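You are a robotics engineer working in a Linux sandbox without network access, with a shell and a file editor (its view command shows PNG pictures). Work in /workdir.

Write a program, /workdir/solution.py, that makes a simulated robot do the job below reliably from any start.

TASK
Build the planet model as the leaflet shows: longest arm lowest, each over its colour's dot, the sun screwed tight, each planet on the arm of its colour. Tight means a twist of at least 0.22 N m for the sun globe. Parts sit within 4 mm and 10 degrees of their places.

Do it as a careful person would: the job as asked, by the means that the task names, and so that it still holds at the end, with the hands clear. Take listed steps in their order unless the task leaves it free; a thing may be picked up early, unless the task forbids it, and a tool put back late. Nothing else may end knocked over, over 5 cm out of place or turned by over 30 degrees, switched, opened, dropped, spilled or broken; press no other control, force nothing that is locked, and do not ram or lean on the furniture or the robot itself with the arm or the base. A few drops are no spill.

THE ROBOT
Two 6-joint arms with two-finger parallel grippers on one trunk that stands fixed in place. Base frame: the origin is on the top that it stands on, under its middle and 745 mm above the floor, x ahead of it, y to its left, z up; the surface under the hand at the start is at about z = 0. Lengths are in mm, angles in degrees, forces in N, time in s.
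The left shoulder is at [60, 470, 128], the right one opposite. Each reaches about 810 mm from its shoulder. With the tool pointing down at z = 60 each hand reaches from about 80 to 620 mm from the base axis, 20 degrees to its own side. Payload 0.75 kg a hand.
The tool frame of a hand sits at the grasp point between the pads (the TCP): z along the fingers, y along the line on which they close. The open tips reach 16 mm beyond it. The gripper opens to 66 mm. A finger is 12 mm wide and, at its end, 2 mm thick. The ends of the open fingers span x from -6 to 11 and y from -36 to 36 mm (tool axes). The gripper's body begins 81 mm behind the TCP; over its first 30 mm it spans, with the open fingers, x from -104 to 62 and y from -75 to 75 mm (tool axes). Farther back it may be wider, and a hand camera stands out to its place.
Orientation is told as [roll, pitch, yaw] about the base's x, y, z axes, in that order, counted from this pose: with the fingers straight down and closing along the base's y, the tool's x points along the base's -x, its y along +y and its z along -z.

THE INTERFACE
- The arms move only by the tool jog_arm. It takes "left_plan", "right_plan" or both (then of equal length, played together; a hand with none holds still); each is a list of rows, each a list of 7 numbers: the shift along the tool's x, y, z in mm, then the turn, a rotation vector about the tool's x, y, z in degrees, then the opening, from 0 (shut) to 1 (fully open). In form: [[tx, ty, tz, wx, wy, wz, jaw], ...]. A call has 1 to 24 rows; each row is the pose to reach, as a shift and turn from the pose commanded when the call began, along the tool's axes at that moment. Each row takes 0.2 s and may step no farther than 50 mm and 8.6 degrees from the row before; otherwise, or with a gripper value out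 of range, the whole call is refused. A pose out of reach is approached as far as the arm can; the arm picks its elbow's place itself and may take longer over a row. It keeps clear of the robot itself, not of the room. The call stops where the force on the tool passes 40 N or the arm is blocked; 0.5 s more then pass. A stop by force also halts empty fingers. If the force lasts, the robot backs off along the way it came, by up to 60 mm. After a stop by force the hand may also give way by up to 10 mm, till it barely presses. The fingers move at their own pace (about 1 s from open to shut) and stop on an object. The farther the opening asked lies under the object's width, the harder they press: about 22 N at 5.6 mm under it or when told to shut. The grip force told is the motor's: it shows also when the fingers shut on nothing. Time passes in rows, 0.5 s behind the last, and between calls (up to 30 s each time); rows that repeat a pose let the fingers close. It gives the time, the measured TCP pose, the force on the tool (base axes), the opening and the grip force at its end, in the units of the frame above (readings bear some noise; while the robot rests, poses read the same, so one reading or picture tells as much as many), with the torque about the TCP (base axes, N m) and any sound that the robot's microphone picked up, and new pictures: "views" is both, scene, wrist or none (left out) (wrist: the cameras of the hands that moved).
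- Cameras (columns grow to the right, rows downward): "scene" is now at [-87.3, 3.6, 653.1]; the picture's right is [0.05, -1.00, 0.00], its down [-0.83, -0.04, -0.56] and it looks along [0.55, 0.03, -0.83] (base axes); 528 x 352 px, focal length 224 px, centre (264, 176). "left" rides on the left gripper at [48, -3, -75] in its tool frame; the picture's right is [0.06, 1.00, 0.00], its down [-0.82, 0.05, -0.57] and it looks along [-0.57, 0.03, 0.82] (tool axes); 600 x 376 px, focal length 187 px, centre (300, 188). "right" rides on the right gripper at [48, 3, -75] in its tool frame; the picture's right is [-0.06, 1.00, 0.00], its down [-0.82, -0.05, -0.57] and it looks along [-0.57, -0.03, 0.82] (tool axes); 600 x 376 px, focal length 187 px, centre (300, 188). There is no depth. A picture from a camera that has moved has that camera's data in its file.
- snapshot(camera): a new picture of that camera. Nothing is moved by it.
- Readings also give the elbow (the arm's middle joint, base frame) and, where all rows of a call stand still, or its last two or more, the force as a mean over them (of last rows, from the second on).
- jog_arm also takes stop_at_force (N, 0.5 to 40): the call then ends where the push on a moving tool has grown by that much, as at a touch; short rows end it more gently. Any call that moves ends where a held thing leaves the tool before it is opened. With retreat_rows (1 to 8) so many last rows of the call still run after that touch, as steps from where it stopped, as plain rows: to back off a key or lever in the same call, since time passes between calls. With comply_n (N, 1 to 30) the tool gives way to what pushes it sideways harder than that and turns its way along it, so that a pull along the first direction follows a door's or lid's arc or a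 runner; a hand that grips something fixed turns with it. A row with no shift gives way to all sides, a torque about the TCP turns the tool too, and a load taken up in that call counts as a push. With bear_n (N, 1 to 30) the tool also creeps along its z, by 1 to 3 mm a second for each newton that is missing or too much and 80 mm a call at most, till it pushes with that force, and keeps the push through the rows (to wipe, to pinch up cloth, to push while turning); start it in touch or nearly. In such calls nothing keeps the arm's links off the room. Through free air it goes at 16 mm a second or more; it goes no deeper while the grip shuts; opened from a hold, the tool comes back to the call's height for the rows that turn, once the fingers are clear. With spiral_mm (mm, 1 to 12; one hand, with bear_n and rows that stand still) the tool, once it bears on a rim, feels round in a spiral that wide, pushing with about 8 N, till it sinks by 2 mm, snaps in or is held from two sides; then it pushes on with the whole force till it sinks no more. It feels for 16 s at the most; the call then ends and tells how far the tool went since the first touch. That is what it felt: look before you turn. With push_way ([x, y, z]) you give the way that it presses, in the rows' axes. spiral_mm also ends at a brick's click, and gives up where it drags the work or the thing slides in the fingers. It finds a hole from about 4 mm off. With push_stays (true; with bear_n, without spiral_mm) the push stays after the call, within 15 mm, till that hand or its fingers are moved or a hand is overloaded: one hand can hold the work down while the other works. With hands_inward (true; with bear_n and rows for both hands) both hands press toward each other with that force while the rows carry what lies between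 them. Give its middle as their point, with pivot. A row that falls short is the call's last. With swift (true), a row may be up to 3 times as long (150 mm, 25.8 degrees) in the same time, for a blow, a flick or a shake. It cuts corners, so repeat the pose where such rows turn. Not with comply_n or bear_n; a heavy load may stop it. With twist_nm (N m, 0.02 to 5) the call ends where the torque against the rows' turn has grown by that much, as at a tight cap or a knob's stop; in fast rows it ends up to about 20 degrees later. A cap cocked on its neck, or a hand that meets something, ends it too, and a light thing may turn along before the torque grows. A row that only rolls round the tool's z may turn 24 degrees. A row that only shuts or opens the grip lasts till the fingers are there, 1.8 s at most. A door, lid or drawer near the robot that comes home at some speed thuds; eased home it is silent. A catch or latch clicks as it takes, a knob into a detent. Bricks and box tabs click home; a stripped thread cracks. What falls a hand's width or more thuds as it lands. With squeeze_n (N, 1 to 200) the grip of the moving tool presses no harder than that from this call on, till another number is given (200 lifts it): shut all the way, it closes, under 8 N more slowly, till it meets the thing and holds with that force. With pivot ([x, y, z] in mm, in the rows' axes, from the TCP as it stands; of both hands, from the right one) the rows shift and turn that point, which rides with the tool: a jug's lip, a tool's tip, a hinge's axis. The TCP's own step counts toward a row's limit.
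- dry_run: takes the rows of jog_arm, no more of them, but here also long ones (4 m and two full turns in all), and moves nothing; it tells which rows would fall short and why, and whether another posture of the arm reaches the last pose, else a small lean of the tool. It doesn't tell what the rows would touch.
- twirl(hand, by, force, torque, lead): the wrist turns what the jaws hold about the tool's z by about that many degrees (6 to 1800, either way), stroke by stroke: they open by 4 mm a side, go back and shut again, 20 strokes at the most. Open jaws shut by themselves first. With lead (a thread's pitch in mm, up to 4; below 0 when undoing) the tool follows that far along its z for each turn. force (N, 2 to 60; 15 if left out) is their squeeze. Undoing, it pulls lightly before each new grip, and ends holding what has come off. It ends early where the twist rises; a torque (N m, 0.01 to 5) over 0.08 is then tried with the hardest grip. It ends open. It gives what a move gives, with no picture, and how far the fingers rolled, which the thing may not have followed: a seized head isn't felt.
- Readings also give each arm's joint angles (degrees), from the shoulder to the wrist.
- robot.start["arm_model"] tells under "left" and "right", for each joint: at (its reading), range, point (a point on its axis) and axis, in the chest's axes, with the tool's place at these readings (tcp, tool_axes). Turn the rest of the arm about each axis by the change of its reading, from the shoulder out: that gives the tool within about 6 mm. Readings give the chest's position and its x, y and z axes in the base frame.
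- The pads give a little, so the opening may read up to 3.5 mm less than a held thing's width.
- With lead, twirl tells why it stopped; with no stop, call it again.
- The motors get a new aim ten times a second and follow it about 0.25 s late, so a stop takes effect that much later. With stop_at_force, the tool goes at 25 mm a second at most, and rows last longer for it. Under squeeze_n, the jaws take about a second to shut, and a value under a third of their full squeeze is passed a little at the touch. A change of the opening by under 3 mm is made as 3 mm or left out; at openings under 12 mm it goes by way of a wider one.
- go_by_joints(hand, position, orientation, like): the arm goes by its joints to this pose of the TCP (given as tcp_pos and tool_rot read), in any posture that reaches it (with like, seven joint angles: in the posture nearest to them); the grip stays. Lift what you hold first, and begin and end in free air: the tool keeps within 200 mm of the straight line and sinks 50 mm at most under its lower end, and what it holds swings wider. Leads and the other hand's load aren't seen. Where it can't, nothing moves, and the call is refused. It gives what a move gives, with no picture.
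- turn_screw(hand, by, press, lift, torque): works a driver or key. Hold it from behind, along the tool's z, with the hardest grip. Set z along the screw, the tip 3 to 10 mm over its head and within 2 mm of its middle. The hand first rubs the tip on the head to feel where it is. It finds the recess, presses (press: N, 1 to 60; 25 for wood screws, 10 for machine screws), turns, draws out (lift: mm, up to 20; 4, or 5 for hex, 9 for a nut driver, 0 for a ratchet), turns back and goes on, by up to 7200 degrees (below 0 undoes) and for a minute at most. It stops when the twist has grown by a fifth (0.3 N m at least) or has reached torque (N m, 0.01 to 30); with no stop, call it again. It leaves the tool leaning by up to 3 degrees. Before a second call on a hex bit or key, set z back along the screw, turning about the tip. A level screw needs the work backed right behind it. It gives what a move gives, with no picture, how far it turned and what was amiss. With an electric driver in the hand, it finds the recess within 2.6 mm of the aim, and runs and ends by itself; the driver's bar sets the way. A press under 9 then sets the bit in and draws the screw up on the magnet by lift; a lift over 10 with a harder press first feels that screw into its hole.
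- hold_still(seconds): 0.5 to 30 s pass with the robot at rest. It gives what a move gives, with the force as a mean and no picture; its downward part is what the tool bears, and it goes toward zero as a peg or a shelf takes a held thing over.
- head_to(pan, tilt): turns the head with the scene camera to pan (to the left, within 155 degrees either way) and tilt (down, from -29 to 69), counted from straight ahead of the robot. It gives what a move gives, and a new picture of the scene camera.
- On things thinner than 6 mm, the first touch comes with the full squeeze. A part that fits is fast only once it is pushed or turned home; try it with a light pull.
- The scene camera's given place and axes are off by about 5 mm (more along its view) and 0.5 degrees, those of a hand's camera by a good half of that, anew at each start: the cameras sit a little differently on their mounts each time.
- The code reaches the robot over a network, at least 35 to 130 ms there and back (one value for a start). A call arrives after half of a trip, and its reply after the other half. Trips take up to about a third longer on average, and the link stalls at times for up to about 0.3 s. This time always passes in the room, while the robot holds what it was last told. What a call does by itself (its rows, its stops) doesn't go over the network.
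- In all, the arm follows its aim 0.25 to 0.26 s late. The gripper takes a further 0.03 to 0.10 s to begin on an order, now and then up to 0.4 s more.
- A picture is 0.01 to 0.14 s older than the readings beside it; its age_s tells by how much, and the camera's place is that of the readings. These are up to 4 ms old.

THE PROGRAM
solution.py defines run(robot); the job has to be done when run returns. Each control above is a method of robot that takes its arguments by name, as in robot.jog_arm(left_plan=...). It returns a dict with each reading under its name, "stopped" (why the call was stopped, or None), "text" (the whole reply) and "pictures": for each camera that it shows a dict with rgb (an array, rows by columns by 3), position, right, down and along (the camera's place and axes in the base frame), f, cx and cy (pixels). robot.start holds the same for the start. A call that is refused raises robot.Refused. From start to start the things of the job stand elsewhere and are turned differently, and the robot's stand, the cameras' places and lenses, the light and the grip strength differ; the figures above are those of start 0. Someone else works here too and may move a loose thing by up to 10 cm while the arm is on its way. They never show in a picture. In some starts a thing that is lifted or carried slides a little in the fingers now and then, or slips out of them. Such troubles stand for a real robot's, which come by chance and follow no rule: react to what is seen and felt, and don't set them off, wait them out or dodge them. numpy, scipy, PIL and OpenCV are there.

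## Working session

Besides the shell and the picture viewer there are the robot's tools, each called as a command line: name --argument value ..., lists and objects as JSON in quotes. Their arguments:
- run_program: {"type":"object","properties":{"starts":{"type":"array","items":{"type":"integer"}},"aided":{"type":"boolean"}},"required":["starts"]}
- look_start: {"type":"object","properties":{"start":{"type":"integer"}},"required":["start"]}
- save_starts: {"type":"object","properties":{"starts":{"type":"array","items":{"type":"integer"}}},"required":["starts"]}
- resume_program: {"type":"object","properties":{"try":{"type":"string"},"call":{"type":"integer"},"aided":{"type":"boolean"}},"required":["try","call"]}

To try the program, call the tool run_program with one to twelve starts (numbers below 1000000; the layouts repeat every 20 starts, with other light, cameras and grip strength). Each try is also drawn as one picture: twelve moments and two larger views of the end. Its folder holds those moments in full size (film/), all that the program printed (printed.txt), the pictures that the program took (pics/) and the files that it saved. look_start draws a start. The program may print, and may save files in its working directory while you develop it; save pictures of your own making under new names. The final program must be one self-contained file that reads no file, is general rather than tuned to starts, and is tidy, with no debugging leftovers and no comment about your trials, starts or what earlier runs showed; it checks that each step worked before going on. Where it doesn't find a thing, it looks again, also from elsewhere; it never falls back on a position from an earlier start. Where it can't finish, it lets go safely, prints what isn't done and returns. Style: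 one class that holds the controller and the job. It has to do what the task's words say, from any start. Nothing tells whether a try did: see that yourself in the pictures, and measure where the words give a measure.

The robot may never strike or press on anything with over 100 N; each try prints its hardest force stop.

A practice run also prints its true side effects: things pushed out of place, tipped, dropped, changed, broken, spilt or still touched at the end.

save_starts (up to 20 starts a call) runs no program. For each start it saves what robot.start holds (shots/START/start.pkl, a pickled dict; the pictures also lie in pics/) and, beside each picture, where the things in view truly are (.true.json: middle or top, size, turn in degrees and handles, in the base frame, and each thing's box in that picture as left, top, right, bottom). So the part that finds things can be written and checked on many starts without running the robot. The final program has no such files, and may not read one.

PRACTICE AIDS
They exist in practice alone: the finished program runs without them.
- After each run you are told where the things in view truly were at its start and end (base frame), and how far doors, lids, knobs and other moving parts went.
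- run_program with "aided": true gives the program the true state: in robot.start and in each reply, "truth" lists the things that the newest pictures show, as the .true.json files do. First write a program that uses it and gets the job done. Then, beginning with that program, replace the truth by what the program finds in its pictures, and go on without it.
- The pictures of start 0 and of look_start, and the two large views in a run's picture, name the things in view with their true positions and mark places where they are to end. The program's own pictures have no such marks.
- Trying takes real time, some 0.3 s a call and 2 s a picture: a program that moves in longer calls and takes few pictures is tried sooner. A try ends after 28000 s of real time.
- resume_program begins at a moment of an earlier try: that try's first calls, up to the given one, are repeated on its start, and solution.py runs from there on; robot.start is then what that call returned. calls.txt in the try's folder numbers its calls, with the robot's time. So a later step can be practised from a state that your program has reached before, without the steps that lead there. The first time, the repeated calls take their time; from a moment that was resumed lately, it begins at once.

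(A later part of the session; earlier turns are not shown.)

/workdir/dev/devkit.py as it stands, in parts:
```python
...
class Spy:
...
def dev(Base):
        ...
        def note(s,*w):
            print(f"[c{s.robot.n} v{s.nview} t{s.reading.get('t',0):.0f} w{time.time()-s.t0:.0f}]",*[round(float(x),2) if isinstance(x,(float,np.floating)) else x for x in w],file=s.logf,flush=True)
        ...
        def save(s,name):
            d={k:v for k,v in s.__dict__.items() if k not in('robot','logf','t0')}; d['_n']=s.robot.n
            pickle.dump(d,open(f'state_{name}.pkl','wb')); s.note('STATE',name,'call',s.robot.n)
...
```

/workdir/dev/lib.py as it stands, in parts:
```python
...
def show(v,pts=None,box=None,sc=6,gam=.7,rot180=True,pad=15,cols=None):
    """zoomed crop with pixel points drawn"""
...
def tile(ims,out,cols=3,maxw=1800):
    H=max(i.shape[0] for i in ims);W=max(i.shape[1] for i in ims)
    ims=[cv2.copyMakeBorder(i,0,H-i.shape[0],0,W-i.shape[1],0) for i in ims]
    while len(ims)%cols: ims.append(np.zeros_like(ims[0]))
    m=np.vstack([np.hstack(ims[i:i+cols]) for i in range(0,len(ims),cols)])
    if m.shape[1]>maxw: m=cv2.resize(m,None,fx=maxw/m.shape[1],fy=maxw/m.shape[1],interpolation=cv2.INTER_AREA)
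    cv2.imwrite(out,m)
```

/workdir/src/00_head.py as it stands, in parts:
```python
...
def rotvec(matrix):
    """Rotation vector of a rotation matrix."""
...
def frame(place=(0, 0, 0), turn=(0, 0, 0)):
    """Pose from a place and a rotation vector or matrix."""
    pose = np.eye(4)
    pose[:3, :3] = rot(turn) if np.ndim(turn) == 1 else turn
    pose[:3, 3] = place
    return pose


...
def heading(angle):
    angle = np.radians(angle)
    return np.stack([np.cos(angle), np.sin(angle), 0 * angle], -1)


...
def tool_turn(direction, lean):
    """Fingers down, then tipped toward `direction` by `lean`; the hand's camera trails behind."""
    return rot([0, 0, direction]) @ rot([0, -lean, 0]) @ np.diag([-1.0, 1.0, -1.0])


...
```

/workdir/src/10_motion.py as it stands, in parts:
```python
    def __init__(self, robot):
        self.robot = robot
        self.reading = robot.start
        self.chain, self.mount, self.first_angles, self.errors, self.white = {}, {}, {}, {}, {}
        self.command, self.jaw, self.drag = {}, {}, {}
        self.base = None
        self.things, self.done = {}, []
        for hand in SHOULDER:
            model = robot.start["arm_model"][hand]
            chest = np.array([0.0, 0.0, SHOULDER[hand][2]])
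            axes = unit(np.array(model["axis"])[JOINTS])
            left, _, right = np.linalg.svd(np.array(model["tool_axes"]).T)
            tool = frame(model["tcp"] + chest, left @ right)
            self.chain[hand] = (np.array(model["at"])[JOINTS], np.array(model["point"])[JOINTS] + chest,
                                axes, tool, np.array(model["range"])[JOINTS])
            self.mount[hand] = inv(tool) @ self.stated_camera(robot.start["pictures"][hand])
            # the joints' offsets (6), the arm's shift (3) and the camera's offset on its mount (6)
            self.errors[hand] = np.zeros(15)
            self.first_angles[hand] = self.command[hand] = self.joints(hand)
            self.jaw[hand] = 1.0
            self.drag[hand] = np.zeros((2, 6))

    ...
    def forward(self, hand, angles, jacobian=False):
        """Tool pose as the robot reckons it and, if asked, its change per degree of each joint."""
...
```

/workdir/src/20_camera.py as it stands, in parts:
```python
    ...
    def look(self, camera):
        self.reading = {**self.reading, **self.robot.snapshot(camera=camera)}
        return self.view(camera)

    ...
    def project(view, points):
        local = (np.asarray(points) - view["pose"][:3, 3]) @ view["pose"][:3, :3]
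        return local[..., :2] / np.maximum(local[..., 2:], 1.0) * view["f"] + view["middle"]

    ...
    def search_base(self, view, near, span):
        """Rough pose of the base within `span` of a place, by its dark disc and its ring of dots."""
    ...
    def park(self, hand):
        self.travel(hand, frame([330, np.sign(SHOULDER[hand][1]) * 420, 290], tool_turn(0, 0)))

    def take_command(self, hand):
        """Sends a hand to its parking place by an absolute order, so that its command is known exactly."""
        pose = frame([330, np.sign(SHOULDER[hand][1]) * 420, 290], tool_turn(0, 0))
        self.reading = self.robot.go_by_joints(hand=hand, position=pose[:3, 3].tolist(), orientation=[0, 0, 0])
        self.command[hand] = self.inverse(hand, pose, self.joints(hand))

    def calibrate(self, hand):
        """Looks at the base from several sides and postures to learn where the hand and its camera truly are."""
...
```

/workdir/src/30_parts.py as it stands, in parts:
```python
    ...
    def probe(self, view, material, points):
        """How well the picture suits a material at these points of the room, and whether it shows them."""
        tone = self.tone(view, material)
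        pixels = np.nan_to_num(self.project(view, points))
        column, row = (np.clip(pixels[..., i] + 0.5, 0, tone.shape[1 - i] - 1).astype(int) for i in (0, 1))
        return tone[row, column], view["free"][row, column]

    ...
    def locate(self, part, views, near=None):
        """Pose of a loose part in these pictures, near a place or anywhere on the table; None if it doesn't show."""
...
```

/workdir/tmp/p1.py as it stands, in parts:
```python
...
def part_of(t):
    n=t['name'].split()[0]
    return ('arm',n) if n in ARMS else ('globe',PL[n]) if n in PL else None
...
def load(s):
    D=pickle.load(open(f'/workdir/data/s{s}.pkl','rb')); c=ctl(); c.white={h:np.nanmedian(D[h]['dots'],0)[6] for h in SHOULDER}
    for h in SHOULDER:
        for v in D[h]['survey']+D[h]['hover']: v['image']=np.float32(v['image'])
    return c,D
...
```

```bash
cd /workdir; cat src/30_parts.py; cat dev/devkit.py dev/lib.py; cat tmp/p1.py
```

```text
    # ------------------------------------------------------------------ finding the parts

    def prepare(self, view):
        """Adds to a hand's picture its colour measures and the mask of what the fingers leave free."""
        if "free" in view:
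            return
        light = (cv2.GaussianBlur(view["image"], (0, 0), 0.5) + 6) / np.float32(self.white[view["camera"]] + 6)
        logs = np.log(light)
        view["measures"] = logs.mean(2), logs[..., 0] - logs[..., 1], logs[..., 2] - logs[..., 1]
        view["opponent"] = light @ np.float32([[1, 0.5, 0.2], [-1, 0.5, 0.2], [0, -1, 0.2]])
        view["tones"], view["free"] = {}, np.ones(light.shape[:2], np.float32)
        for side in (-1, 1):
            for piece in (FINGER[:2], FINGER[1:]):
                corners = [[x, side * (view["width"] / 2 + y), z] for z, *spans in piece for x in spans[:2] for y in spans[2:]]
                hull = cv2.convexHull(np.float32(self.project(view, apply(view["tool"], corners))))
                cv2.fillConvexPoly(view["free"], np.int32(hull), 0.0)
        view["free"] = cv2.erode(view["free"], np.ones((5, 5)), borderValue=0)

    def tone(self, view, material):
        """For each pixel, how well its colour suits a material, from 0 to 1."""
        self.prepare(view)
        if material not in view["tones"]:
            bright, red, blue = view["measures"]
            strength = np.hypot(red, blue)
            if material in HUES:
                hue, spread, least = HUES[material]
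                off = wrap(np.degrees(np.arctan2(blue, red)) - hue) / spread
                tone = np.exp(-0.25 * off ** 4 / (1 + 0.25 * off ** 2)) * soft(strength - least, 0.12) * soft(bright + 2.1, 0.2)
            else:
                paler = blue - 0.35 * bright
                wood = np.float32((abs(paler + 0.16) < 0.13) & (bright > -0.9) & (red > 0.03) & (red < 0.25))
                paler -= (cv2.blur(paler * wood, (41, 41)) - 0.16 * 0.05) / (cv2.blur(wood, (41, 41)) + 0.05)
                tone = soft(0.19 - strength, 0.04) * (soft(bright + 0.5, 0.12) * soft(paler - 0.07, 0.03) if material == "white"
                                                      else soft(-0.3 - bright, 0.1) * soft(bright + 1.6, 0.2) * soft(paler - 0.2, 0.06))
            view["tones"][material] = np.float32(tone)
        return view["tones"][material]

    def probe(self, view, material, points):
        """How well the picture suits a material at these points of the room, and whether it shows them."""
        tone = self.tone(view, material)
        pixels = np.nan_to_num(self.project(view, points))
        column, row = (np.clip(pixels[..., i] + 0.5, 0, tone.shape[1 - i] - 1).astype(int) for i in (0, 1))
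        return tone[row, column], view["free"][row, column]

    def evidence(self, views, groups):
        """Mean support for each of many guesses; a group is (material, points by guess, weight)."""
        score = 0.0
        for material, points, weight in groups:
            total = count = 0.0
            for view in views:
                places = points(view) if callable(points) else points
                tone, shown = self.probe(view, material, places)
                shown = shown * np.minimum(260 / norm(places[:, :1] - view["pose"][:3, 3], axis=2), 1.3) ** 3
                total, count = total + (tone * shown).mean(1), count + shown.mean(1)
            score = score + weight * total / (count + 0.12)
        return score

    def ball_evidence(self, views, material, radius, centres, inner=(0.45, 0.78)):
        def rings(shares):
            flat = np.vstack([circle(share * radius, 0, 8) for share in shares])[:, :2]
            return lambda view: centres[:, None] + flat @ across(centres - view["pose"][:3, 3])

        return self.evidence(views, [(material, rings(inner), 1.0), (material, rings([1.15 + 2 / radius]), -1.0)])

    def arm_evidence(self, views, colour, turns, middles):
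        """Support for an arm with these turns and these middles of its hub."""
        reach, height = ARMS[colour]
        line = np.linspace([19, 0, 2], [reach - 4, 0, 2], 9)
        cup = [[reach, 0, height - 3], [reach, 0, height - 10]]
        hub = np.vstack([circle(10.5, HUB_HEIGHT - 1, 7), circle(10.5, 4, 3)])
        beside = np.vstack([line[1::2] + [0, 9, 5], line[1::2] - [0, 9, -5], [[reach + 13, 0, 2]]])
        groups = [(colour, line, 0.45), (colour, cup, 0.2), ("brass", hub, 0.35), (colour, beside, -0.3),
                  ("brass", circle(22, 5, 8)[1:], -0.2)]
        return self.evidence(views, [(material, middles[:, None] + (np.array(points) - UP * HUB_HEIGHT / 2) @ turns.transpose(0, 2, 1), weight)
                                     for material, points, weight in groups])

    def peaks(self, views, material, radius, heights, near, count):
        """The likeliest centres of round things of a material, near a place or on the whole table."""
        (x0, y0), (x1, y1) = ((50, -640), (570, 640)) if near is None else (near[:2] - 25, near[:2] + 25)
        grid = np.stack(np.meshgrid(np.arange(x0, x1, 4.0), np.arange(y0, y1, 4.0), heights), -1).reshape(-1, 3)
        grid = grid[self.evidence(views, [(material, grid[:, None] + circle(0.7 * radius, 0, 2), 1.0)]) > 0.2]
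        scores, found = self.ball_evidence(views, material, radius, grid), []
        while len(found) < count and len(grid) and scores.max() > 0.1:
            found.append(grid[scores.argmax()])
            far = norm(grid[:, :2] - found[-1][:2], axis=1) > 1.5 * radius
            grid, scores = grid[far], scores[far]
        return found

    @staticmethod
    def climb(score, start, spread, rounds=5):
        """Improves a guess by random trials that close in on it; returns it with its score."""
        random, best = np.random.default_rng(0), np.array(start, float)
        for index in range(rounds):
            trials = best + random.normal(size=(160, len(best))) * spread * 0.65 ** index
            trials[0] = best
            best = trials[np.argsort(-score(trials))[:6]].mean(0)
        return best, float(score(best[None])[0])

    def search_arm(self, views, colour, hubs):
        """Rough pose and score of an arm whose hub is at one of these places, lying flat, aslant or on its side."""
        def score(guesses):
            turns = Rotation.from_euler("ZYX", guesses[:, 3:], degrees=True).as_matrix()
            aslant = np.minimum(abs(guesses[:, 4]) + abs(guesses[:, 5]), 20)
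            return self.arm_evidence(views, colour, turns, guesses[:, :3]) - 0.002 * aslant

        lies = [(z, pitch, 0) for z in (6, 13.5) for pitch in (-20, -10, 0, 10, 20)] + [(z, 0, roll) for z in (14, 22) for roll in (-90, 90)]
        guesses = np.array([[*hub[:2], z, yaw, pitch, roll] for hub in hubs for z, pitch, roll in lies for yaw in range(0, 360, 3)])
        if not len(guesses):
            return None, 0.0
        scores, results = score(guesses), []
        for _ in range(4):
            guess = guesses[scores.argmax()]
            results.append(self.climb(score, guess, [2, 2, 2.5, 1.5, 3, 4]))
            scores[(norm(guesses[:, :2] - guess[:2], axis=1) < 10) & (abs(wrap(guesses[:, 3] - guess[3])) < 10)
                   & (guesses[:, 5] == guess[5])] = -1
        best, value = max(results, key=lambda result: result[1])
        return frame(best[:3], Rotation.from_euler("ZYX", best[3:], degrees=True).as_matrix()) @ frame(-UP * HUB_HEIGHT / 2), value

    def search_ball(self, views, colour, near=None):
        """Rough centre and score of a globe."""
        radius = GLOBES[colour]
        centres = self.peaks(views, colour, radius, radius + np.array([0, 4, 8, 12, 17, 22]), near, 4)
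        results = [self.climb(lambda trials: self.ball_evidence(views, colour, radius, trials), centre, [2, 2, 2.5]) for centre in centres]
        return max(results, key=lambda result: result[1], default=(None, 0.0))

    def search_peg(self, views, colour, centre, expected=UP, floor=-2.0):
        """The axis of a globe, from its peg to its top, and how clearly the peg shows."""
        radius = GLOBES[colour]
        material, length = ("sun", NECK_LENGTH) if colour == "sun" else ("brass", PEG_LENGTH)
        index = np.arange(3000)
        rise = 1 - (2 * index + 1) / len(index)
        axes = np.vstack([expected, heading(index * 137.508) * np.sqrt(1 - rise ** 2)[:, None] + UP * rise[:, None]])
        axes = axes[centre[2] - axes[:, 2] * (radius + length) > floor]
        points = centre - axes[:, None] * (radius + np.array([2.5, 5, 7.5, length - 2, length + 4]))[:, None]
        score = np.zeros(len(axes))
        for view in views:
            sight = centre - view["pose"][:3, 3]
            depth = (points - centre) @ unit(sight)
            aside = norm(points - centre - depth[..., None] * unit(sight), axis=2) * norm(sight) / (norm(sight) + depth)
            open_view = (aside > radius + 1) | ((depth < 0) & (colour not in ("sun", "yellow", "orange")))
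            tone, shown = self.probe(view, material, points)
            score += (open_view * shown * (tone - [0.3, 0.3, 0.3, 0.3, 0])) @ [1, 1, 1, 1, -1] * min(200 / norm(sight), 1.3) ** 2
        best = np.argmax(score + 0.6 * axes @ expected)
        return axes[best], score[best]

    def outline(self, view, solids, pose):
        """Points on the visible outline of each solid, with the outward directions in the picture."""
        eye, hulls = apply(inv(pose), view["pose"][:3, 3]), []
        for material, corners, radius in solids:
            if radius:
                share = (radius / norm(corners[0] - eye)) ** 2
                corners = corners[0] + (eye - corners[0]) * share + circle(radius * np.sqrt(abs(1 - share)), 0, 48)[:, :2] @ across(corners[0] - eye)
            if apply(inv(view["pose"]) @ pose, corners)[:, 2].min() < 25:
                continue
            pixels = self.project(view, apply(pose, corners))
            order = cv2.convexHull(np.float32(pixels), returnPoints=False).ravel()
            corners, pixels = corners[np.r_[order, order[0]]], pixels[np.r_[order, order[0]]]
            normals = unit(np.diff(pixels, axis=0))[:, ::-1] * [1, -1]
            run = np.r_[0, np.cumsum(norm(np.diff(pixels, axis=0), axis=1))]
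            at = np.interp(np.arange(0.7, run[-1], 1.5), run, np.arange(len(run)))
            side = at.astype(int)
            points = corners[side] + (corners[side + 1] - corners[side]) * (at - side)[:, None]
            seen, shown = self.project(view, apply(pose, points)), np.ones(len(points), bool)
            for places, outward in hulls:
                shown &= (seen @ outward.T - (places * outward).sum(1)).max(1) > 1.2
            hulls.append((pixels[:-1], normals))
            if material and shown.any():
                yield material, points[shown], normals[side][shown]

    def find_edges(self, view, material, pixels, normals, reach):
        """How far outward from each pixel the material's edge lies, how sure that is, and whether it is in view."""
        steps = np.arange(-reach - 1.5, reach + 1.6, 0.5)
        lines = pixels[:, None] + steps[:, None] * normals[:, None]
        tone, colour = self.sample(self.tone(view, material), lines), self.sample(view["opponent"], lines)
        slope = np.nan_to_num(norm(colour[:, 3:-1] - colour[:, 1:-3], axis=2))
        fall = np.nan_to_num(tone[:, :-6] - tone[:, 6:])
        peak = (slope[:, 1:-1] >= slope[:, :-2]) & (slope[:, 1:-1] >= slope[:, 2:])
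        sure = peak * np.minimum(slope[:, 1:-1] / 0.06, 1) * np.clip(fall / 0.35, 0, 1)
        best, every = (sure * np.sqrt(slope[:, 1:-1]) * np.exp(-0.5 * (steps[3:-3] / reach) ** 2)).argmax(1), np.arange(len(pixels))
        before, here, after = (slope[every, best + i] for i in range(3))
        offsets = steps[3:-3][best] + np.clip(0.25 * (before - after) / (before - 2 * here + after - 1e-9), -0.25, 0.25)
        shown = self.sample(view["free"], pixels) > 0.9
        return offsets, sure[every, best] * shown, shown

    def fit(self, views, solids, pose, spread, reaches=(3.0, 2.0, 1.5, 1.5)):
        """Fits a part's outline to the edges in the pictures; returns its pose and the share of the outline found."""
        six, stiff, support = np.zeros(6), 1 / np.array(spread, float) ** 2, 0.0
        for reach in reaches:
            rows = []
            for view in views:
                for material, points, normals in self.outline(view, solids, pose @ nudge(six)):
                    pixels = self.project(view, apply(pose @ nudge(six), points))
                    slopes = [((self.project(view, apply(pose @ nudge(six + step), points)) - pixels) * normals).sum(1) / 0.05
                              for step in np.eye(6) * 0.05]
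                    offsets, sure, shown = self.find_edges(view, material, pixels, normals, reach)
                    rows.append(np.c_[np.array(slopes).T, offsets, sure * min(1, 6 / np.sqrt(shown.sum() + 1)), sure, shown])
            if not rows:
                break
            rows, step = np.vstack(rows), np.zeros(6)
            slopes, offsets, weights, sure, shown = rows[:, :6], *rows[:, 6:].T
            for _ in range(6):
                trust = weights / (1 + ((offsets - slopes @ step) / (0.25 * reach)) ** 2) / 0.7 ** 2
                step = np.linalg.solve(slopes.T @ (slopes * trust[:, None]) + np.diag(stiff), slopes.T @ (trust * offsets) - stiff * six)
            six += step
            support = ((abs(offsets - slopes @ step) < 1) & (sure > 0.3)).sum() / (shown.sum() + 10)
        return pose @ nudge(six), support

    def locate(self, part, views, near=None):
        """Pose of a loose part in these pictures, near a place or anywhere on the table; None if it doesn't show."""
        kind, colour = part
        solids = solids_of(part)
        if kind == "arm":
            pose, score = self.search_arm(views, colour, self.peaks(views, "brass", HUB_RADIUS, [8, 16], near, 14 if near is None else 2))
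            if score < 0.4:
                return None, score, 0
            pose, support = self.fit(views, solids, pose, [3, 3, 3, 5, 5, 3])
            return pose, score, support
        centre, score = self.search_ball(views, colour, near)
        if score < 0.3:
            return None, score, 0
        if colour != "yellow":
            centre = self.fit(views, solids[:1], frame(centre), [3, 3, 3, 0.01, 0.01, 0.01])[0][:3, 3]
        axis, clear = self.search_peg(views, colour, centre)
        pose, support = self.fit(views, solids, frame(centre, upright(axis)), [2, 2, 2, 6, 6, 0.01])
        return pose, score, support

"""development harness: logs, saves views and state"""
import sys,glob,pickle,time,os
import numpy as np
np.set_printoptions(precision=2,suppress=True,linewidth=220)
def load(src='/workdir/src'):
    code=''.join(open(f).read() for f in sorted(glob.glob(src+'/*.py')))
    ns={}; exec(compile(code,'built','exec'),ns); return ns,code
class Spy:
    def __init__(s,robot): s._r=robot; s.start=robot.start; s.Refused=robot.Refused; s.n=0
    def __getattr__(s,k):
        f=getattr(s._r,k)
        def g(**a):
            r=f(**a); s.n+=1
            return r
        return g
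def dev(Base):
    class Dev(Base):
        def __init__(s,robot,state=None):
            s.logf=open('log.txt','a'); s.nview=0; os.makedirs('v',exist_ok=True); s.t0=time.time()
            robot=Spy(robot)
            if state is None: super().__init__(robot)
            else:
                d=pickle.load(open(state,'rb')); robot.n=d.pop('_n'); s.__dict__.update(d); s.robot=robot; s.reading={**s.reading,**robot.start}
        def note(s,*w):
            print(f"[c{s.robot.n} v{s.nview} t{s.reading.get('t',0):.0f} w{time.time()-s.t0:.0f}]",*[round(float(x),2) if isinstance(x,(float,np.floating)) else x for x in w],file=s.logf,flush=True)
        def view(s,c):
            v=super().view(c); s.nview+=1; v['n']=s.nview
            pickle.dump({**v,'image':v['image'].astype('u1'),'truth':s.reading.get('truth'),'call':s.robot.n},open(f'v/{s.nview:03d}.pkl','wb'))
            return v
        def save(s,name):
            d={k:v for k,v in s.__dict__.items() if k not in('robot','logf','t0')}; d['_n']=s.robot.n
            pickle.dump(d,open(f'state_{name}.pkl','wb')); s.note('STATE',name,'call',s.robot.n)
        def truth(s,name,r=None):
            for t in (r or s.reading).get('truth') or []:
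                if t['name'].startswith(name): return t
    return Dev
import sys,pickle,glob,json
sys.path.insert(0,'/workdir/dev')
import devkit,cv2,numpy as np
ns,_=devkit.load(); globals().update(ns)
def loadv(run,n):
    v=pickle.load(open(f'/workdir/runs/{run}/v/{n:03d}.pkl','rb')); v['image']=v['image'].astype(np.float32); return v
def ctl(state=None):
    c=PlanetModelBuilder.__new__(PlanetModelBuilder)
    if state: c.__dict__.update(pickle.load(open(state,'rb')))
    return c
def show(v,pts=None,box=None,sc=6,gam=.7,rot180=True,pad=15,cols=None):
    """zoomed crop with pixel points drawn"""
    im=v['image']; H,W=im.shape[:2]
    if box is None:
        P=np.vstack(pts); P=P[np.isfinite(P).all(1)]; box=[max(0,int(P[:,0].min())-pad),max(0,int(P[:,1].min())-pad),min(W,int(P[:,0].max())+pad),min(H,int(P[:,1].max())+pad)]
    c=(255*(np.clip(im[box[1]:box[3],box[0]:box[2],::-1],0,255)/255)**gam).astype('u1')
    c=cv2.resize(c,None,fx=sc,fy=sc,interpolation=cv2.INTER_CUBIC)
    cols=cols or [(0,255,0),(0,0,255),(255,0,255),(255,255,0),(0,255,255)]
    for i,P in enumerate(pts or []):
        for p in np.reshape(P,(-1,2)):
            if np.isfinite(p).all() and abs(p).max()<5000: cv2.circle(c,tuple(np.round(((p-box[:2]+.5)*sc-.5)*16).astype(int).tolist()),16,cols[i%len(cols)],-1,cv2.LINE_AA,4)
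    return np.ascontiguousarray(c[::-1,::-1]) if rot180 and v['camera']!='scene' else c
def tile(ims,out,cols=3,maxw=1800):
    H=max(i.shape[0] for i in ims);W=max(i.shape[1] for i in ims)
    ims=[cv2.copyMakeBorder(i,0,H-i.shape[0],0,W-i.shape[1],0) for i in ims]
    while len(ims)%cols: ims.append(np.zeros_like(ims[0]))
    m=np.vstack([np.hstack(ims[i:i+cols]) for i in range(0,len(ims),cols)])
    if m.shape[1]>maxw: m=cv2.resize(m,None,fx=maxw/m.shape[1],fy=maxw/m.shape[1],interpolation=cv2.INTER_AREA)
    cv2.imwrite(out,m)
import sys,time; sys.path.insert(0,'/workdir/dev')
from lib import *
PL=dict(neptune='purple',uranus='teal',saturn='yellow',jupiter='orange',mars='red',earth='blue',venus='white',mercury='grey',sun='sun')
def part_of(t):
    n=t['name'].split()[0]
    return ('arm',n) if n in ARMS else ('globe',PL[n]) if n in PL else None
def centre_of(part,P):
    """the middle of the bounding box, as the truth tells it"""
    if part[0]=='arm': r,H=ARMS[part[1]]; return apply(P,[(r+5.75-12.1)/2,0,H/2])
    return apply(P,[0,0,-6])
def load(s):
    D=pickle.load(open(f'/workdir/data/s{s}.pkl','rb')); c=ctl(); c.white={h:np.nanmedian(D[h]['dots'],0)[6] for h in SHOULDER}
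    for h in SHOULDER:
        for v in D[h]['survey']+D[h]['hover']: v['image']=np.float32(v['image'])
    return c,D
def draw(c,v,part,P): return np.vstack([np.zeros((0,2))]+[c.project(v,apply(P,p)) for _,p,_ in c.outline(v,solids_of(part),P)])
if __name__=='__main__':
  for s in map(int,sys.argv[2:]):
    c,D=load(s); h=sys.argv[1]; V=D[h]['survey']; T={part_of(t):t for t in D['truth']}; t0=time.time(); o=[]; found={}
    for part in ([('arm',k) for k in ARMS] if h=='left' else [('globe',k) for k in GLOBES]):
        P,sc,su=c.locate(part,V); t=T.get(part)
        if P is None: o.append(f'{part[1][:3]} NONE {sc:.2f}'); continue
        found[part]=P
        if t: e=norm(centre_of(part,P)-t['centre']); o.append(f"{part[1][:3]} {sc:.2f}/{su:.2f} e{e:.1f}"+(f" t{tilt(P):.0f}/{t['tilt']}" if abs(tilt(P)-t['tilt'])>3 or t['tilt'] else ''))
        else: o.append(f"{part[1][:3]} {sc:.2f}/{su:.2f} {np.round(P[:3,3])} t{tilt(P):.0f}")
    print(s,f'{time.time()-t0:.0f}s',' | '.join(o))
  ims=[]
  for v in V:
    w={**v,'image':v['image']*(.6+.4*v['free'][...,None])+40*(1-v['free'][...,None])}; ims.append(show(w,[draw(c,v,p,P)[::2] for p,P in found.items()],box=[0,0,600,376],sc=1.5))
  tile(ims,'/workdir/tmp/m1.png',2)
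```

```bash
cd /workdir; python3 tmp/p1.py left 3 5 9 12 13 14 16 18 19; python3 tmp/p1.py right 0 2 3 5 9 10 12 13 14 16 18 19; cat dev/mkdata.py; cat solution.py
```

```text
3 5s pur 0.94/0.91 e0.9 | tea 0.92/0.82 e1.2 | yel 0.91/0.82 e0.6 | ora 0.91/0.95 e1.1 | red 0.79/0.80 e0.6 | blu 0.68/0.68 e1.4 t12/12 | whi 0.86/0.76 e0.8 | gre 0.75/0.63 e0.2
5 5s pur 0.93/0.91 e1.5 | tea 0.89/0.95 e2.5 | yel 0.94/0.93 e1.0 | ora 0.88/0.97 e1.7 | red 0.90/0.93 e1.0 | blu 0.87/0.88 e1.0 | whi 0.80/0.84 e2.3 | gre 0.80/0.81 e0.7
9 5s pur 0.90/0.93 e1.6 | tea 0.95/0.94 e0.7 | yel 0.93/0.92 e1.0 | ora 0.90/0.95 e0.3 | red 0.83/0.86 e1.0 | blu 0.84/0.81 e0.5 t13/12 | whi 0.68/0.70 e1.3 | gre 0.81/0.78 e0.6
12 5s pur 0.91/0.87 e0.8 | tea 0.94/0.91 e1.0 | yel 0.93/0.92 e0.5 | ora 0.91/0.91 e1.5 | red 0.82/0.85 e2.4 t7/8 | blu 0.71/0.65 e2.2 | whi 0.74/0.72 e1.4 | gre 0.79/0.74 e2.6
13 5s pur 0.95/0.93 e1.5 | tea 0.92/0.92 e1.4 | yel 0.95/0.90 e1.9 | ora 0.88/0.93 e1.3 | red 0.77/0.80 e1.9 | blu 0.87/0.88 e1.6 | whi 0.84/0.78 e2.0 | gre 0.66/0.71 e1.5
14 5s pur 0.93/0.85 e0.9 | tea 0.92/0.83 e0.5 | yel 0.94/0.84 e0.5 | ora 0.92/0.92 e0.9 | red 0.79/0.75 e1.0 | blu 0.80/0.81 e1.1 | whi 0.85/0.69 e0.8 t4/0 | gre 0.70/0.63 e2.1
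16 5s pur 0.93/0.86 e0.8 | tea 0.91/0.80 e1.2 | yel 0.91/0.90 e0.9 | ora 0.91/0.93 e0.9 | red 0.79/0.73 e0.8 | blu 0.82/0.77 e1.6 t22/22 | whi 0.83/0.76 e0.7 | gre 0.80/0.72 e0.9
18 5s pur 0.95/0.77 e1.0 | tea 0.91/0.76 e1.9 | yel 0.94/0.76 e1.2 | ora 0.90/0.85 e2.0 | red 0.83/0.73 e1.5 | blu 0.82/0.66 e1.4 t6/0 | whi 0.85/0.61 e4.1 t6/0 | gre 0.73/0.58 e2.8
19 5s pur 0.93/0.89 e1.5 | tea 0.87/0.87 e1.9 | yel 0.94/0.90 e0.8 | ora 0.93/0.93 e1.7 | red 0.84/0.77 e1.1 | blu 0.72/0.70 e0.8 | whi 0.77/0.80 e1.5 | gre 0.68/0.64 e1.1
0 4s pur 0.95/0.90 e1.2 t9/0 | tea 0.95/0.85 e2.8 t66/66 | yel 0.94/0.88 e1.8 t12/0 | ora 0.85/0.73 e1.9 | red 0.50/0.62 e2.7 | blu 0.58/0.26 e394.0 t6/0 | whi 0.90/0.90 e1.8 | gre 0.68/0.57 [ 508. -153.   11.] t49 | sun 0.85/0.52 [ 435. -345.   47.] t3
2 4s pur 0.87/0.45 e5.9 t9/0 | tea 0.92/0.52 e1.7 t5/0 | yel 0.93/0.53 e5.0 t6/0 | ora 0.80/0.56 e5.1 t9/0 | red 0.76/0.41 e4.4 t73/74 | blu 0.74/0.37 e233.9 t55/0 | whi 0.89/0.54 e4.4 | gre 0.81/0.51 [ 298. -126.   16.] t22 | sun 0.82/0.39 [ 442. -447.   49.] t11
3 4s pur 0.96/0.58 e7.4 t33/0 | tea 0.94/0.84 e4.5 | yel 0.93/0.61 e7.8 t17/0 | ora 0.85/0.73 e4.9 t5/0 | red 0.55/0.52 e2.9 t10/0 | blu 0.56/0.29 e266.7 t27/0 | whi 0.87/0.74 e4.6 t4/0 | gre 0.82/0.58 [ 324. -201.   30.] t7 | sun 0.84/0.45 [ 442. -345.   50.] t9
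5 4s pur 0.93/0.80 e2.4 t17/0 | tea 0.93/0.91 e3.1 | yel 0.96/0.92 e3.1 t3/0 | ora 0.80/0.64 e2.4 t30/0 | red 0.59/0.45 e389.3 t49/0 | blu 0.41/0.43 e5.2 t11/0 | whi 0.85/0.84 e4.0 | gre 0.82/0.68 [ 389. -136.   26.] t3 | sun 0.85/0.48 [ 442. -295.   45.] t2
9 4s pur 0.95/0.83 e2.8 t11/0 | tea 0.94/0.83 e2.1 t7/0 | yel 0.95/0.57 e8.0 t47/0 | ora 0.72/0.66 e2.9 | red 0.77/0.52 e402.6 t19/0 | blu 0.63/0.20 e409.8 t38/0 | whi 0.82/0.85 e1.9 | gre 0.86/0.81 [ 431. -246.   29.] t5 | sun 0.82/0.52 [ 439. -445.   50.] t4
10 4s pur 0.96/0.94 e1.1 | tea 0.93/0.92 e0.9 | yel 0.96/0.90 e1.4 t5/0 | ora 0.78/0.76 e2.4 t11/0 | red 0.70/0.50 e416.9 t41/0 | blu 0.57/0.28 e522.2 t51/0 | whi 0.85/0.92 e0.9 | gre 0.90/0.91 [ 433. -254.   29.] t1 | sun 0.83/0.46 [ 438. -446.   49.] t13
12 4s pur 0.89/0.92 e2.2 | tea 0.95/0.94 e2.8 | yel 0.94/0.74 e1.9 t23/0 | ora 0.76/0.70 e2.2 | red 0.77/0.56 e272.4 t35/0 | blu 0.66/0.65 e2.7 t149/147 | whi 0.80/0.91 e3.2 | gre 0.88/0.85 [ 374. -212.   28.] t1 | sun 0.85/0.43 [ 392. -271.   31.] t97
13 4s pur 0.94/0.90 e5.5 t6/0 | tea 0.96/0.81 e6.9 | yel 0.87/0.70 e5.0 t48/49 | ora 0.83/0.72 e5.9 t26/0 | red 0.74/0.46 e243.9 t22/0 | blu 0.50/0.16 e482.3 t15/0 | whi 0.88/0.83 e4.6 | gre 0.82/0.62 [305.  58.  20.] t15 | sun 0.86/0.43 [ 432. -351.   42.] t12
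14 4s pur 0.89/0.88 e3.0 t18/0 | tea 0.93/0.92 e0.6 | yel 0.95/0.89 e1.8 t8/0 | ora 0.83/0.70 e4.0 t19/40 | red 0.67/0.49 e417.8 t28/0 | blu 0.59/0.32 e451.1 t64/0 | whi 0.88/0.89 e0.9 t6/0 | gre 0.82/0.84 [ 361. -208.   29.] t2 | sun 0.85/0.49 [ 438. -345.   48.] t6
16 4s pur 0.94/0.90 e4.2 t15/0 | tea 0.94/0.92 e3.1 | yel 0.95/0.85 e2.7 t7/0 | ora 0.88/0.82 e3.2 | red 0.57/0.74 e3.2 | blu 0.63/0.30 e238.3 t54/0 | whi 0.89/0.89 e3.0 | gre 0.93/0.84 [ 335. -355.   29.] t7 | sun 0.84/0.50 [ 440. -346.   46.] t2
18 4s pur 0.94/0.86 e1.7 t18/0 | tea 0.94/0.92 e1.4 | yel 0.94/0.94 e0.5 t5/0 | ora 0.84/0.81 e1.3 t8/0 | red 0.62/0.76 e1.3 t5/0 | blu 0.61/0.66 e2.4 t78/69 | whi 0.87/0.90 e1.1 t4/0 | gre 0.75/0.84 [ 488. -159.   30.] t1 | sun 0.80/0.52 [ 439. -345.   45.] t3
19 4s pur 0.94/0.89 e1.9 t19/0 | tea 0.96/0.86 e1.9 | yel 0.96/0.87 e2.9 t12/0 | ora 0.75/0.68 e0.9 t20/0 | red 0.50/0.71 e1.8 | blu 0.67/0.24 e359.7 t43/0 | whi 0.92/0.76 e1.1 t84/79 | gre 0.85/0.56 [216.  45.  19.] t27 | sun 0.86/0.45 [ 420. -162.   31.] t86
"""survey data with poses from a truth-pinned calibration"""
import sys,re; sys.path.insert(0,'/workdir/dev')
from lib import *
def marks(run):
    d={}
    for l in open(f'/workdir/runs/{run}/log.txt'):
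        m=re.match(r'\[c\d+ v(\d+).*\] (CAL|SURVEY|HOVER) (\w+)',l)
        if m: d[m[2],m[3]]=int(m[1])
    return d
import os; os.makedirs('/workdir/data',exist_ok=True)
for s in (0,2,3,5,9,10,12,13,14,16,18,19):
    run=f'012_start{s}'; d=marks(run); st=pickle.load(open(f'/workdir/shots/{s}/start.pkl','rb'))
    class R: start=st
    c=PlanetModelBuilder(R); N=len(glob.glob(f'/workdir/runs/{run}/v/*.pkl')); out={}
    V=[loadv(run,n) for n in range(1,N+1)]
    for h in SHOULDER:
        cal=V[d['CAL',h]:d['SURVEY',h]]; S=[]
        for v in cal:
            T=[t for t in v['truth'] if t['name'].startswith('planet')][0]; B=frame([*T['centre'][:2],0],[0,0,T['yaw']])
            r=c.search_base(v,B[:3,3],130); seen=None if r is None else c.sight_base(v,r)
            if seen and len(seen[1])>=4: S.append((v,B,seen[1],seen[2]))
        q0=np.array(st[h+'_joint angles'])[JOINTS]
        spread=np.r_[1,1,1,5,5,5,3,3,3,.35,.35,.35,30,30,30,.3,.3,.3]
        def tool(x,q): return frame(x[12:15])@c.forward(h,q+x[:6])
        def m(x):
            o=[x/spread*.1,(tool(x,q0)-c.forward(h,q0))[:3,3]/3*.1]
            for v,B,i,p in S: o.append((c.project({**v,'pose':tool(x,v['angles'])@c.mount[h]@nudge(x[6:12])},apply(B@nudge([x[15],x[16],0,0,0,x[17]]),c.dot_places()[i]))-p).ravel())
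            return np.concatenate(o)
        x=least_squares(m,np.zeros(18),loss='soft_l1',f_scale=.3,x_scale=spread).x
        for v in V:
            if v['camera']==h: v['tool']=tool(x,v['angles']); v['pose']=v['tool']@c.mount[h]@nudge(x[6:12]); v['image']=v['image'].astype('u1')
        dots=np.full((len(S),8,3),np.nan)
        for k,(v,B,i,p) in enumerate(S): dots[k,i]=c.sample(cv2.blur(np.float32(v['image']),(3,3)),p)
        hov=[v for v in V[d['HOVER',h]:] if v['camera']==h and not(h=='right' and v['n']>d['CAL','left'])]
        out[h]=dict(cal=cal,survey=V[d['SURVEY',h]:d['HOVER',h]],hover=hov,dots=dots,x=x)
        print(s,h,len(S),np.round(np.nanmedian(dots,0)[6:].ravel()),np.round(np.nanstd(dots[:,6,1])),[len(out[h][k]) for k in('survey','hover')])
    out['truth']=V[0]['truth']
    pickle.dump(out,open(f'/workdir/data/s{s}.pkl','wb'))
import sys; sys.path.insert(0,'/workdir/dev')
import devkit; ns,_=devkit.load(); globals().update(ns)
def run(robot):
    c=devkit.dev(PlanetModelBuilder)(robot,'/workdir/runs/006_start1/state_cal.pkl')
    c.travel('right',frame([250,-130,230],tool_turn(90,35)))
    for d,w in ((-90,66),(-180,66),(0,30),(-180,30)):
        c.travel('left',frame([250,80,190],tool_turn(d,0))); c.grip('left',w,look=True); v=c.look('right')
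        pickle.dump(c.tool('left'),open(f'left{c.nview}.pkl','wb'))
    c.grip('left',66); c.park('left'); c.park('right')
    h='right'
    for p,d,l in (([440,-395,130],10,0),([380,-395,75],10,30),([440,-460,90],90,20)):
        c.travel(h,frame(np.array(p)+UP*70,tool_turn(d,l))); c.glide(h,frame(p,tool_turn(d,l)),look=True);  c.glide(h,frame(np.array(p)+UP*70,tool_turn(d,l)),30)
    h='left'
    for p,d,l in (([350,190,75],90,35),([330,240,130],0,0)):
        c.travel(h,frame(np.array(p)+UP*100,tool_turn(d,l))); c.glide(h,frame(p,tool_turn(d,l)),look=True);  c.glide(h,frame(np.array(p)+UP*100,tool_turn(d,l)),30)
import pickle
```

View /workdir/start0/pics/000_scene.png

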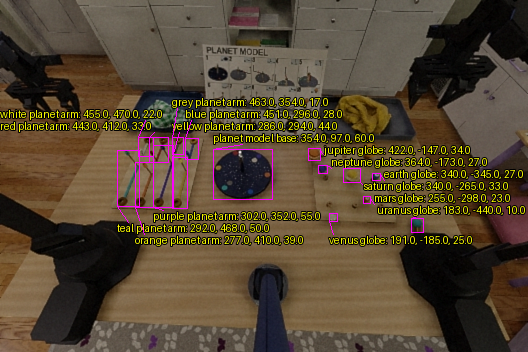

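```bash
cd /workdir; cat > tmp/g1.py <<'E'
import sys; sys.path.insert(0,'/workdir/tmp')
from p1 import *
ims=[]
for s in map(int,sys.argv[1:]):
    c,D=load(s); V=D['right']['survey']+D['right']['hover']; T={part_of(t):t for t in D['truth']}
    for k in GLOBES:
        t=T.get(('globe',k))
        if t: p=np.array(t['centre'])+[0,0,6]
        else: p=c.locate(('globe',k),D['right']['survey'])[0][:3,3]
        best=min([v for v in V if (abs(c.project(v,p)-v['middle'])<[250,150]).all() and c.probe(v,'red',p[None])[1][0]>0], key=lambda v:norm(v['pose'][:3,3]-p))
        x,y=c.project(best,p).astype(int); r=int(36/norm(best['pose'][:3,3]-p)*187)
        im=show(best,[],box=[max(x-r,0),max(y-r,0),x+r,y+r],sc=6); ims.append(cv2.resize(im,(190,190)))
tile(ims,'/workdir/tmp/m1.png',9)
E
python3 tmp/g1.py 0 5 12 13 19
```

```text
(no output)
```

View /workdir/tmp/m1.png

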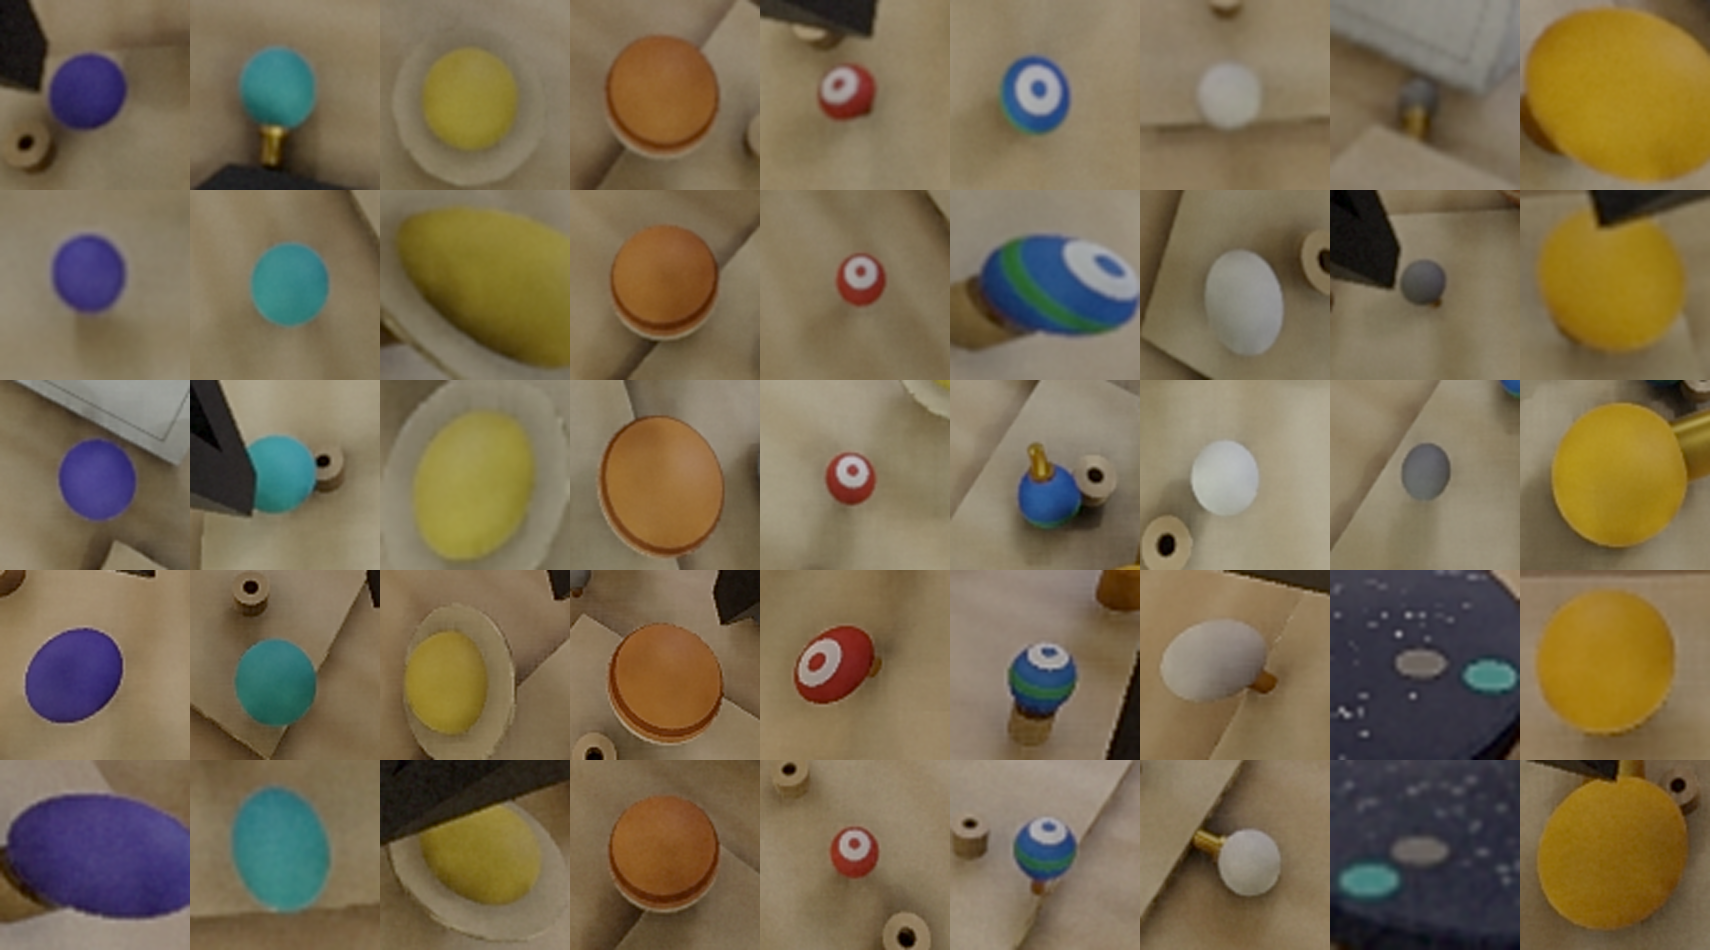

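```bash
cd /workdir; cat > tmp/w1.py <<'E'
import sys; sys.path.insert(0,'/workdir/tmp')
from p1 import *
st=pickle.load(open('/workdir/shots/0/start.pkl','rb'))
print(st['arm_model']['left']['range']); print(np.round(st['arm_model']['left']['point']).tolist()); print(st['arm_model']['left']['at'])
for s in range(20):
    T=json.load(open(glob.glob(f'/workdir/shots/{s}/pics/*scene.true.json')[0]))
    T=T['things'] if isinstance(T,dict) else T
    if s==0: print([t['name'] for t in T]); print(T[0])
    o=[]
    for t in T:
        p=part_of(t)
        if t['name'].startswith('planet'): o.insert(0,f"B{t['centre'][:2]} y{t['yaw']}")
        elif p and p[0]=='arm':
            r,H=ARMS[p[1]]; hub=np.array(t['centre'])-heading(float(t['yaw']))*((r+5.75-12.1)/2); d=norm((hub-SHOULDER['left'])[:2])
            if d<190 or d>480 or t['tilt']>3: o.append(f"{p[1]}A{hub[:2].astype(int)} d{d:.0f} y{t['yaw']} t{t['tilt']} z{t['centre'][2]-H/2:.0f}")
        elif p:
            d=norm((t['centre']-SHOULDER['right'])[:2])
            if d<190 or d>520 or t['tilt']>3: o.append(f"{p[1]}G{t['centre']} d{d:.0f} t{t['tilt']}")
    print(s,' | '.join(o).replace('.0',''))
E
python3 tmp/w1.py
```

```text
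[[-175.0, 175.0], [-104.0, 70.0], [0.0, 0.0], [2.0, 178.0], [-175.0, 175.0], [-105.0, 126.0], [-175.0, 175.0]]
[[60.0, 470.0, -48.0], [60.0, 470.0, 0.0], [60.0, 470.0, 0.0], [128.0, 497.0, 297.0], [313.0, 570.0, 282.0], [406.0, 606.0, 275.0], [402.0, 605.0, 170.0]]
[-21.49, 2.54, 0.0, 91.68, -0.09, 87.99, -21.49]
['planet model base', 'purple planet arm', 'neptune globe', 'teal planet arm', 'uranus globe', 'yellow planet arm', 'saturn globe', 'orange planet arm', 'jupiter globe', 'red planet arm', 'mars globe', 'blue planet arm', 'earth globe', 'white planet arm', 'venus globe', 'grey planet arm']
{'name': 'planet model base', 'centre': [354.0, 97.0, 60.0], 'size': [200.0, 200.0, 119.0], 'yaw': -38.0, 'tilt': 0, 'foot_top_z': [0.0, 119.0], 'box': [213, 149, 272, 199]}
0 B[354, 97] y-38 | tealA[225 466] d165 y1 t0 z8 | tealG[183, -440, 10] d127 t66 | orangeA[226 409] d177 y1 t0 z8
1 B[284, 14] y-110 | tealA[199 416] d149 y-2 t0 z8 | tealG[195, -232, 18] d274 t49 | orangeA[197 358] d177 y-2 t0 z8
2 B[311, -67] y73 | tealA[157 385] d129 y-7 t0 z8 | tealG[165, -393, 20] d130 t0 | redA[351 113] d460 y104 t9 z9 | redG[175, -272, 7] d229 t74 | blueA[410 124] d492 y45 t14 z10
3 B[282, 113] y89 | tealA[210 462] d150 y0 t0 z8 | orangeA[210 404] d164 y0 t0 z8 | blueA[495 227] d498 y122 t12 z10
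4 B[260, 91] y-174 | purpleA[195 382] d161 y-11 t0 z8 | tealA[218 496] d161 y-11 t0 z8 | tealG[197, -364, 28] d173 t0 | orangeA[207 439] d150 y-11 t0 z8
5 B[266, 121] y-116 | purpleA[202 428] d148 y-2 t0 z8 | tealA[207 544] d165 y-2 t0 z8 | yellowA[199 371] d171 y-2 t0 z8 | orangeA[204 486] d145 y-2 t0 z8 | orangeG[428, -86, 26] d532 t0
6 B[344, 36] y-82 | tealA[224 481] d165 y-3 t0 z8 | orangeA[221 423] d168 y-3 t0 z8
7 B[311, -7] y158 | tealA[214 366] d186 y-2 t0 z8 | orangeA[141 310] d179 y-93 t0 z0 | redG[178, -441, 15] d122 t0 | blueA[467 183] d498 y178 t0 z8
8 B[326, -76] y-96 | tealG[186, -366, 20] d163 t0 | blueA[487 189] d511 y-180 t0 z8 | greyA[486 247] d481 y-180 t0 z9
9 B[244, -44] y-78 | purpleA[140 381] d120 y-119 t0 z-0 | tealA[210 362] d185 y0 t0 z8 | tealG[181, -400, 20] d140 t0 | blueA[461 127] d527 y124 t12 z10
10 B[351, 14] y-104 | tealA[117 387] d100 y-90 t89 z-32 | redG[164, -373, 15] d142 t0
11 B[360, 159] y89 | purpleA[215 418] d164 y-6 t0 z8 | tealA[173 536] d131 y2 t0 z8 | orangeA[221 476] d162 y-6 t0 z8 | orangeG[421, -82, 26] d530 t0
12 B[244, 8] y-92 | purpleG[500, -180, 19] d527 t0 | tealA[229 413] d178 y1 t0 z8 | redA[398 207] d428 y-37 t8 z5 | blueG[426, -220, 24] d443 t147
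13 B[245, 75] y168 | purpleA[202 347] d187 y-3 t0 z8 | tealA[208 464] d148 y-3 t0 z8 | tealG[208, -375, 28] d176 t0 | yellowG[324, -132, 17] d429 t49 | orangeA[205 406] d158 y-3 t0 z8
14 B[292, 64] y-92 | purpleG[497, -164, 19] d533 t0 | tealA[206 464] d146 y2 t0 z8 | orangeA[207 407] d160 y2 t0 z8 | orangeG[437, -152, 22] d493 t40
15 B[325, -40] y159 | orangeA[210 354] d190 y0 t0 z8
16 B[308, 67] y65 | purpleA[210 362] d185 y-3 t0 z8 | tealA[216 478] d156 y-3 t0 z8 | yellowA[104 341] d136 y-91 t0 z-0 | orangeA[213 420] d161 y-3 t0 z8 | blueA[398 247] d405 y177 t22 z2 | greyA[496 268] d481 y-175 t0 z9
17 B[273, 90] y114 | purpleA[215 369] d185 y-3 t0 z8 | tealA[222 485] d163 y-3 t0 z8 | tealG[145, -356, 20] d142 t0 | orangeA[219 427] d165 y-3 t0 z8
18 B[352, 25] y-80 | purpleA[200 357] d180 y0 t0 z8 | tealA[201 473] d141 y0 t0 z8 | orangeA[201 415] d152 y0 t0 z8 | redG[173, -324, 15] d185 t0 | blueG[507, -225, 9] d510 t69
19 B[247, 99] y59 | purpleA[228 407] d179 y1 t0 z8 | tealA[226 522] d174 y1 t0 z8 | orangeA[227 465] d167 y1 t0 z8 | orangeG[466, -91, 26] d555 t0 | whiteG[234, -352, 9] d210 t79
```

```bash
cd /workdir; cat > solution.py <<'E'
import sys; sys.path.insert(0,'/workdir/dev')
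import devkit; ns,_=devkit.load(); globals().update(ns)
def run(robot):
    c=devkit.dev(PlanetModelBuilder)(robot)
    for h in SHOULDER: c.take_command(h)
    h='left'
    for az in (-55,0):
      for d,l in ((0,0),(0,-15),(0,-30),(90,0),(180,0),(180,20),(180,40)):
        o=[]
        for r in (80,95,110,125,140,160):
            P=frame(SHOULDER[h]*[1,1,0]+heading(az)*r+UP*25,tool_turn(az+d+(-3 if d==180 else 0),l))
            S=inv(c.forward(h,c.command[h]))@P
            t=c.robot.dry_run(left_plan=[[*map(float,S[:3,3]),*map(float,rotvec(S)),1.0]])
            o.append(t['text'][:330])
        c.note('DRY',az,d,l,'\n   '+'\n   '.join(x.replace('\n',' ') for x in o))
    v=c.look('scene'); c.base=c.search_base(v,[310,40],200)
    for h in SHOULDER:
        c.calibrate(h); c.park(h)
    c.save('cal')
E
```

```text
(no output)
```

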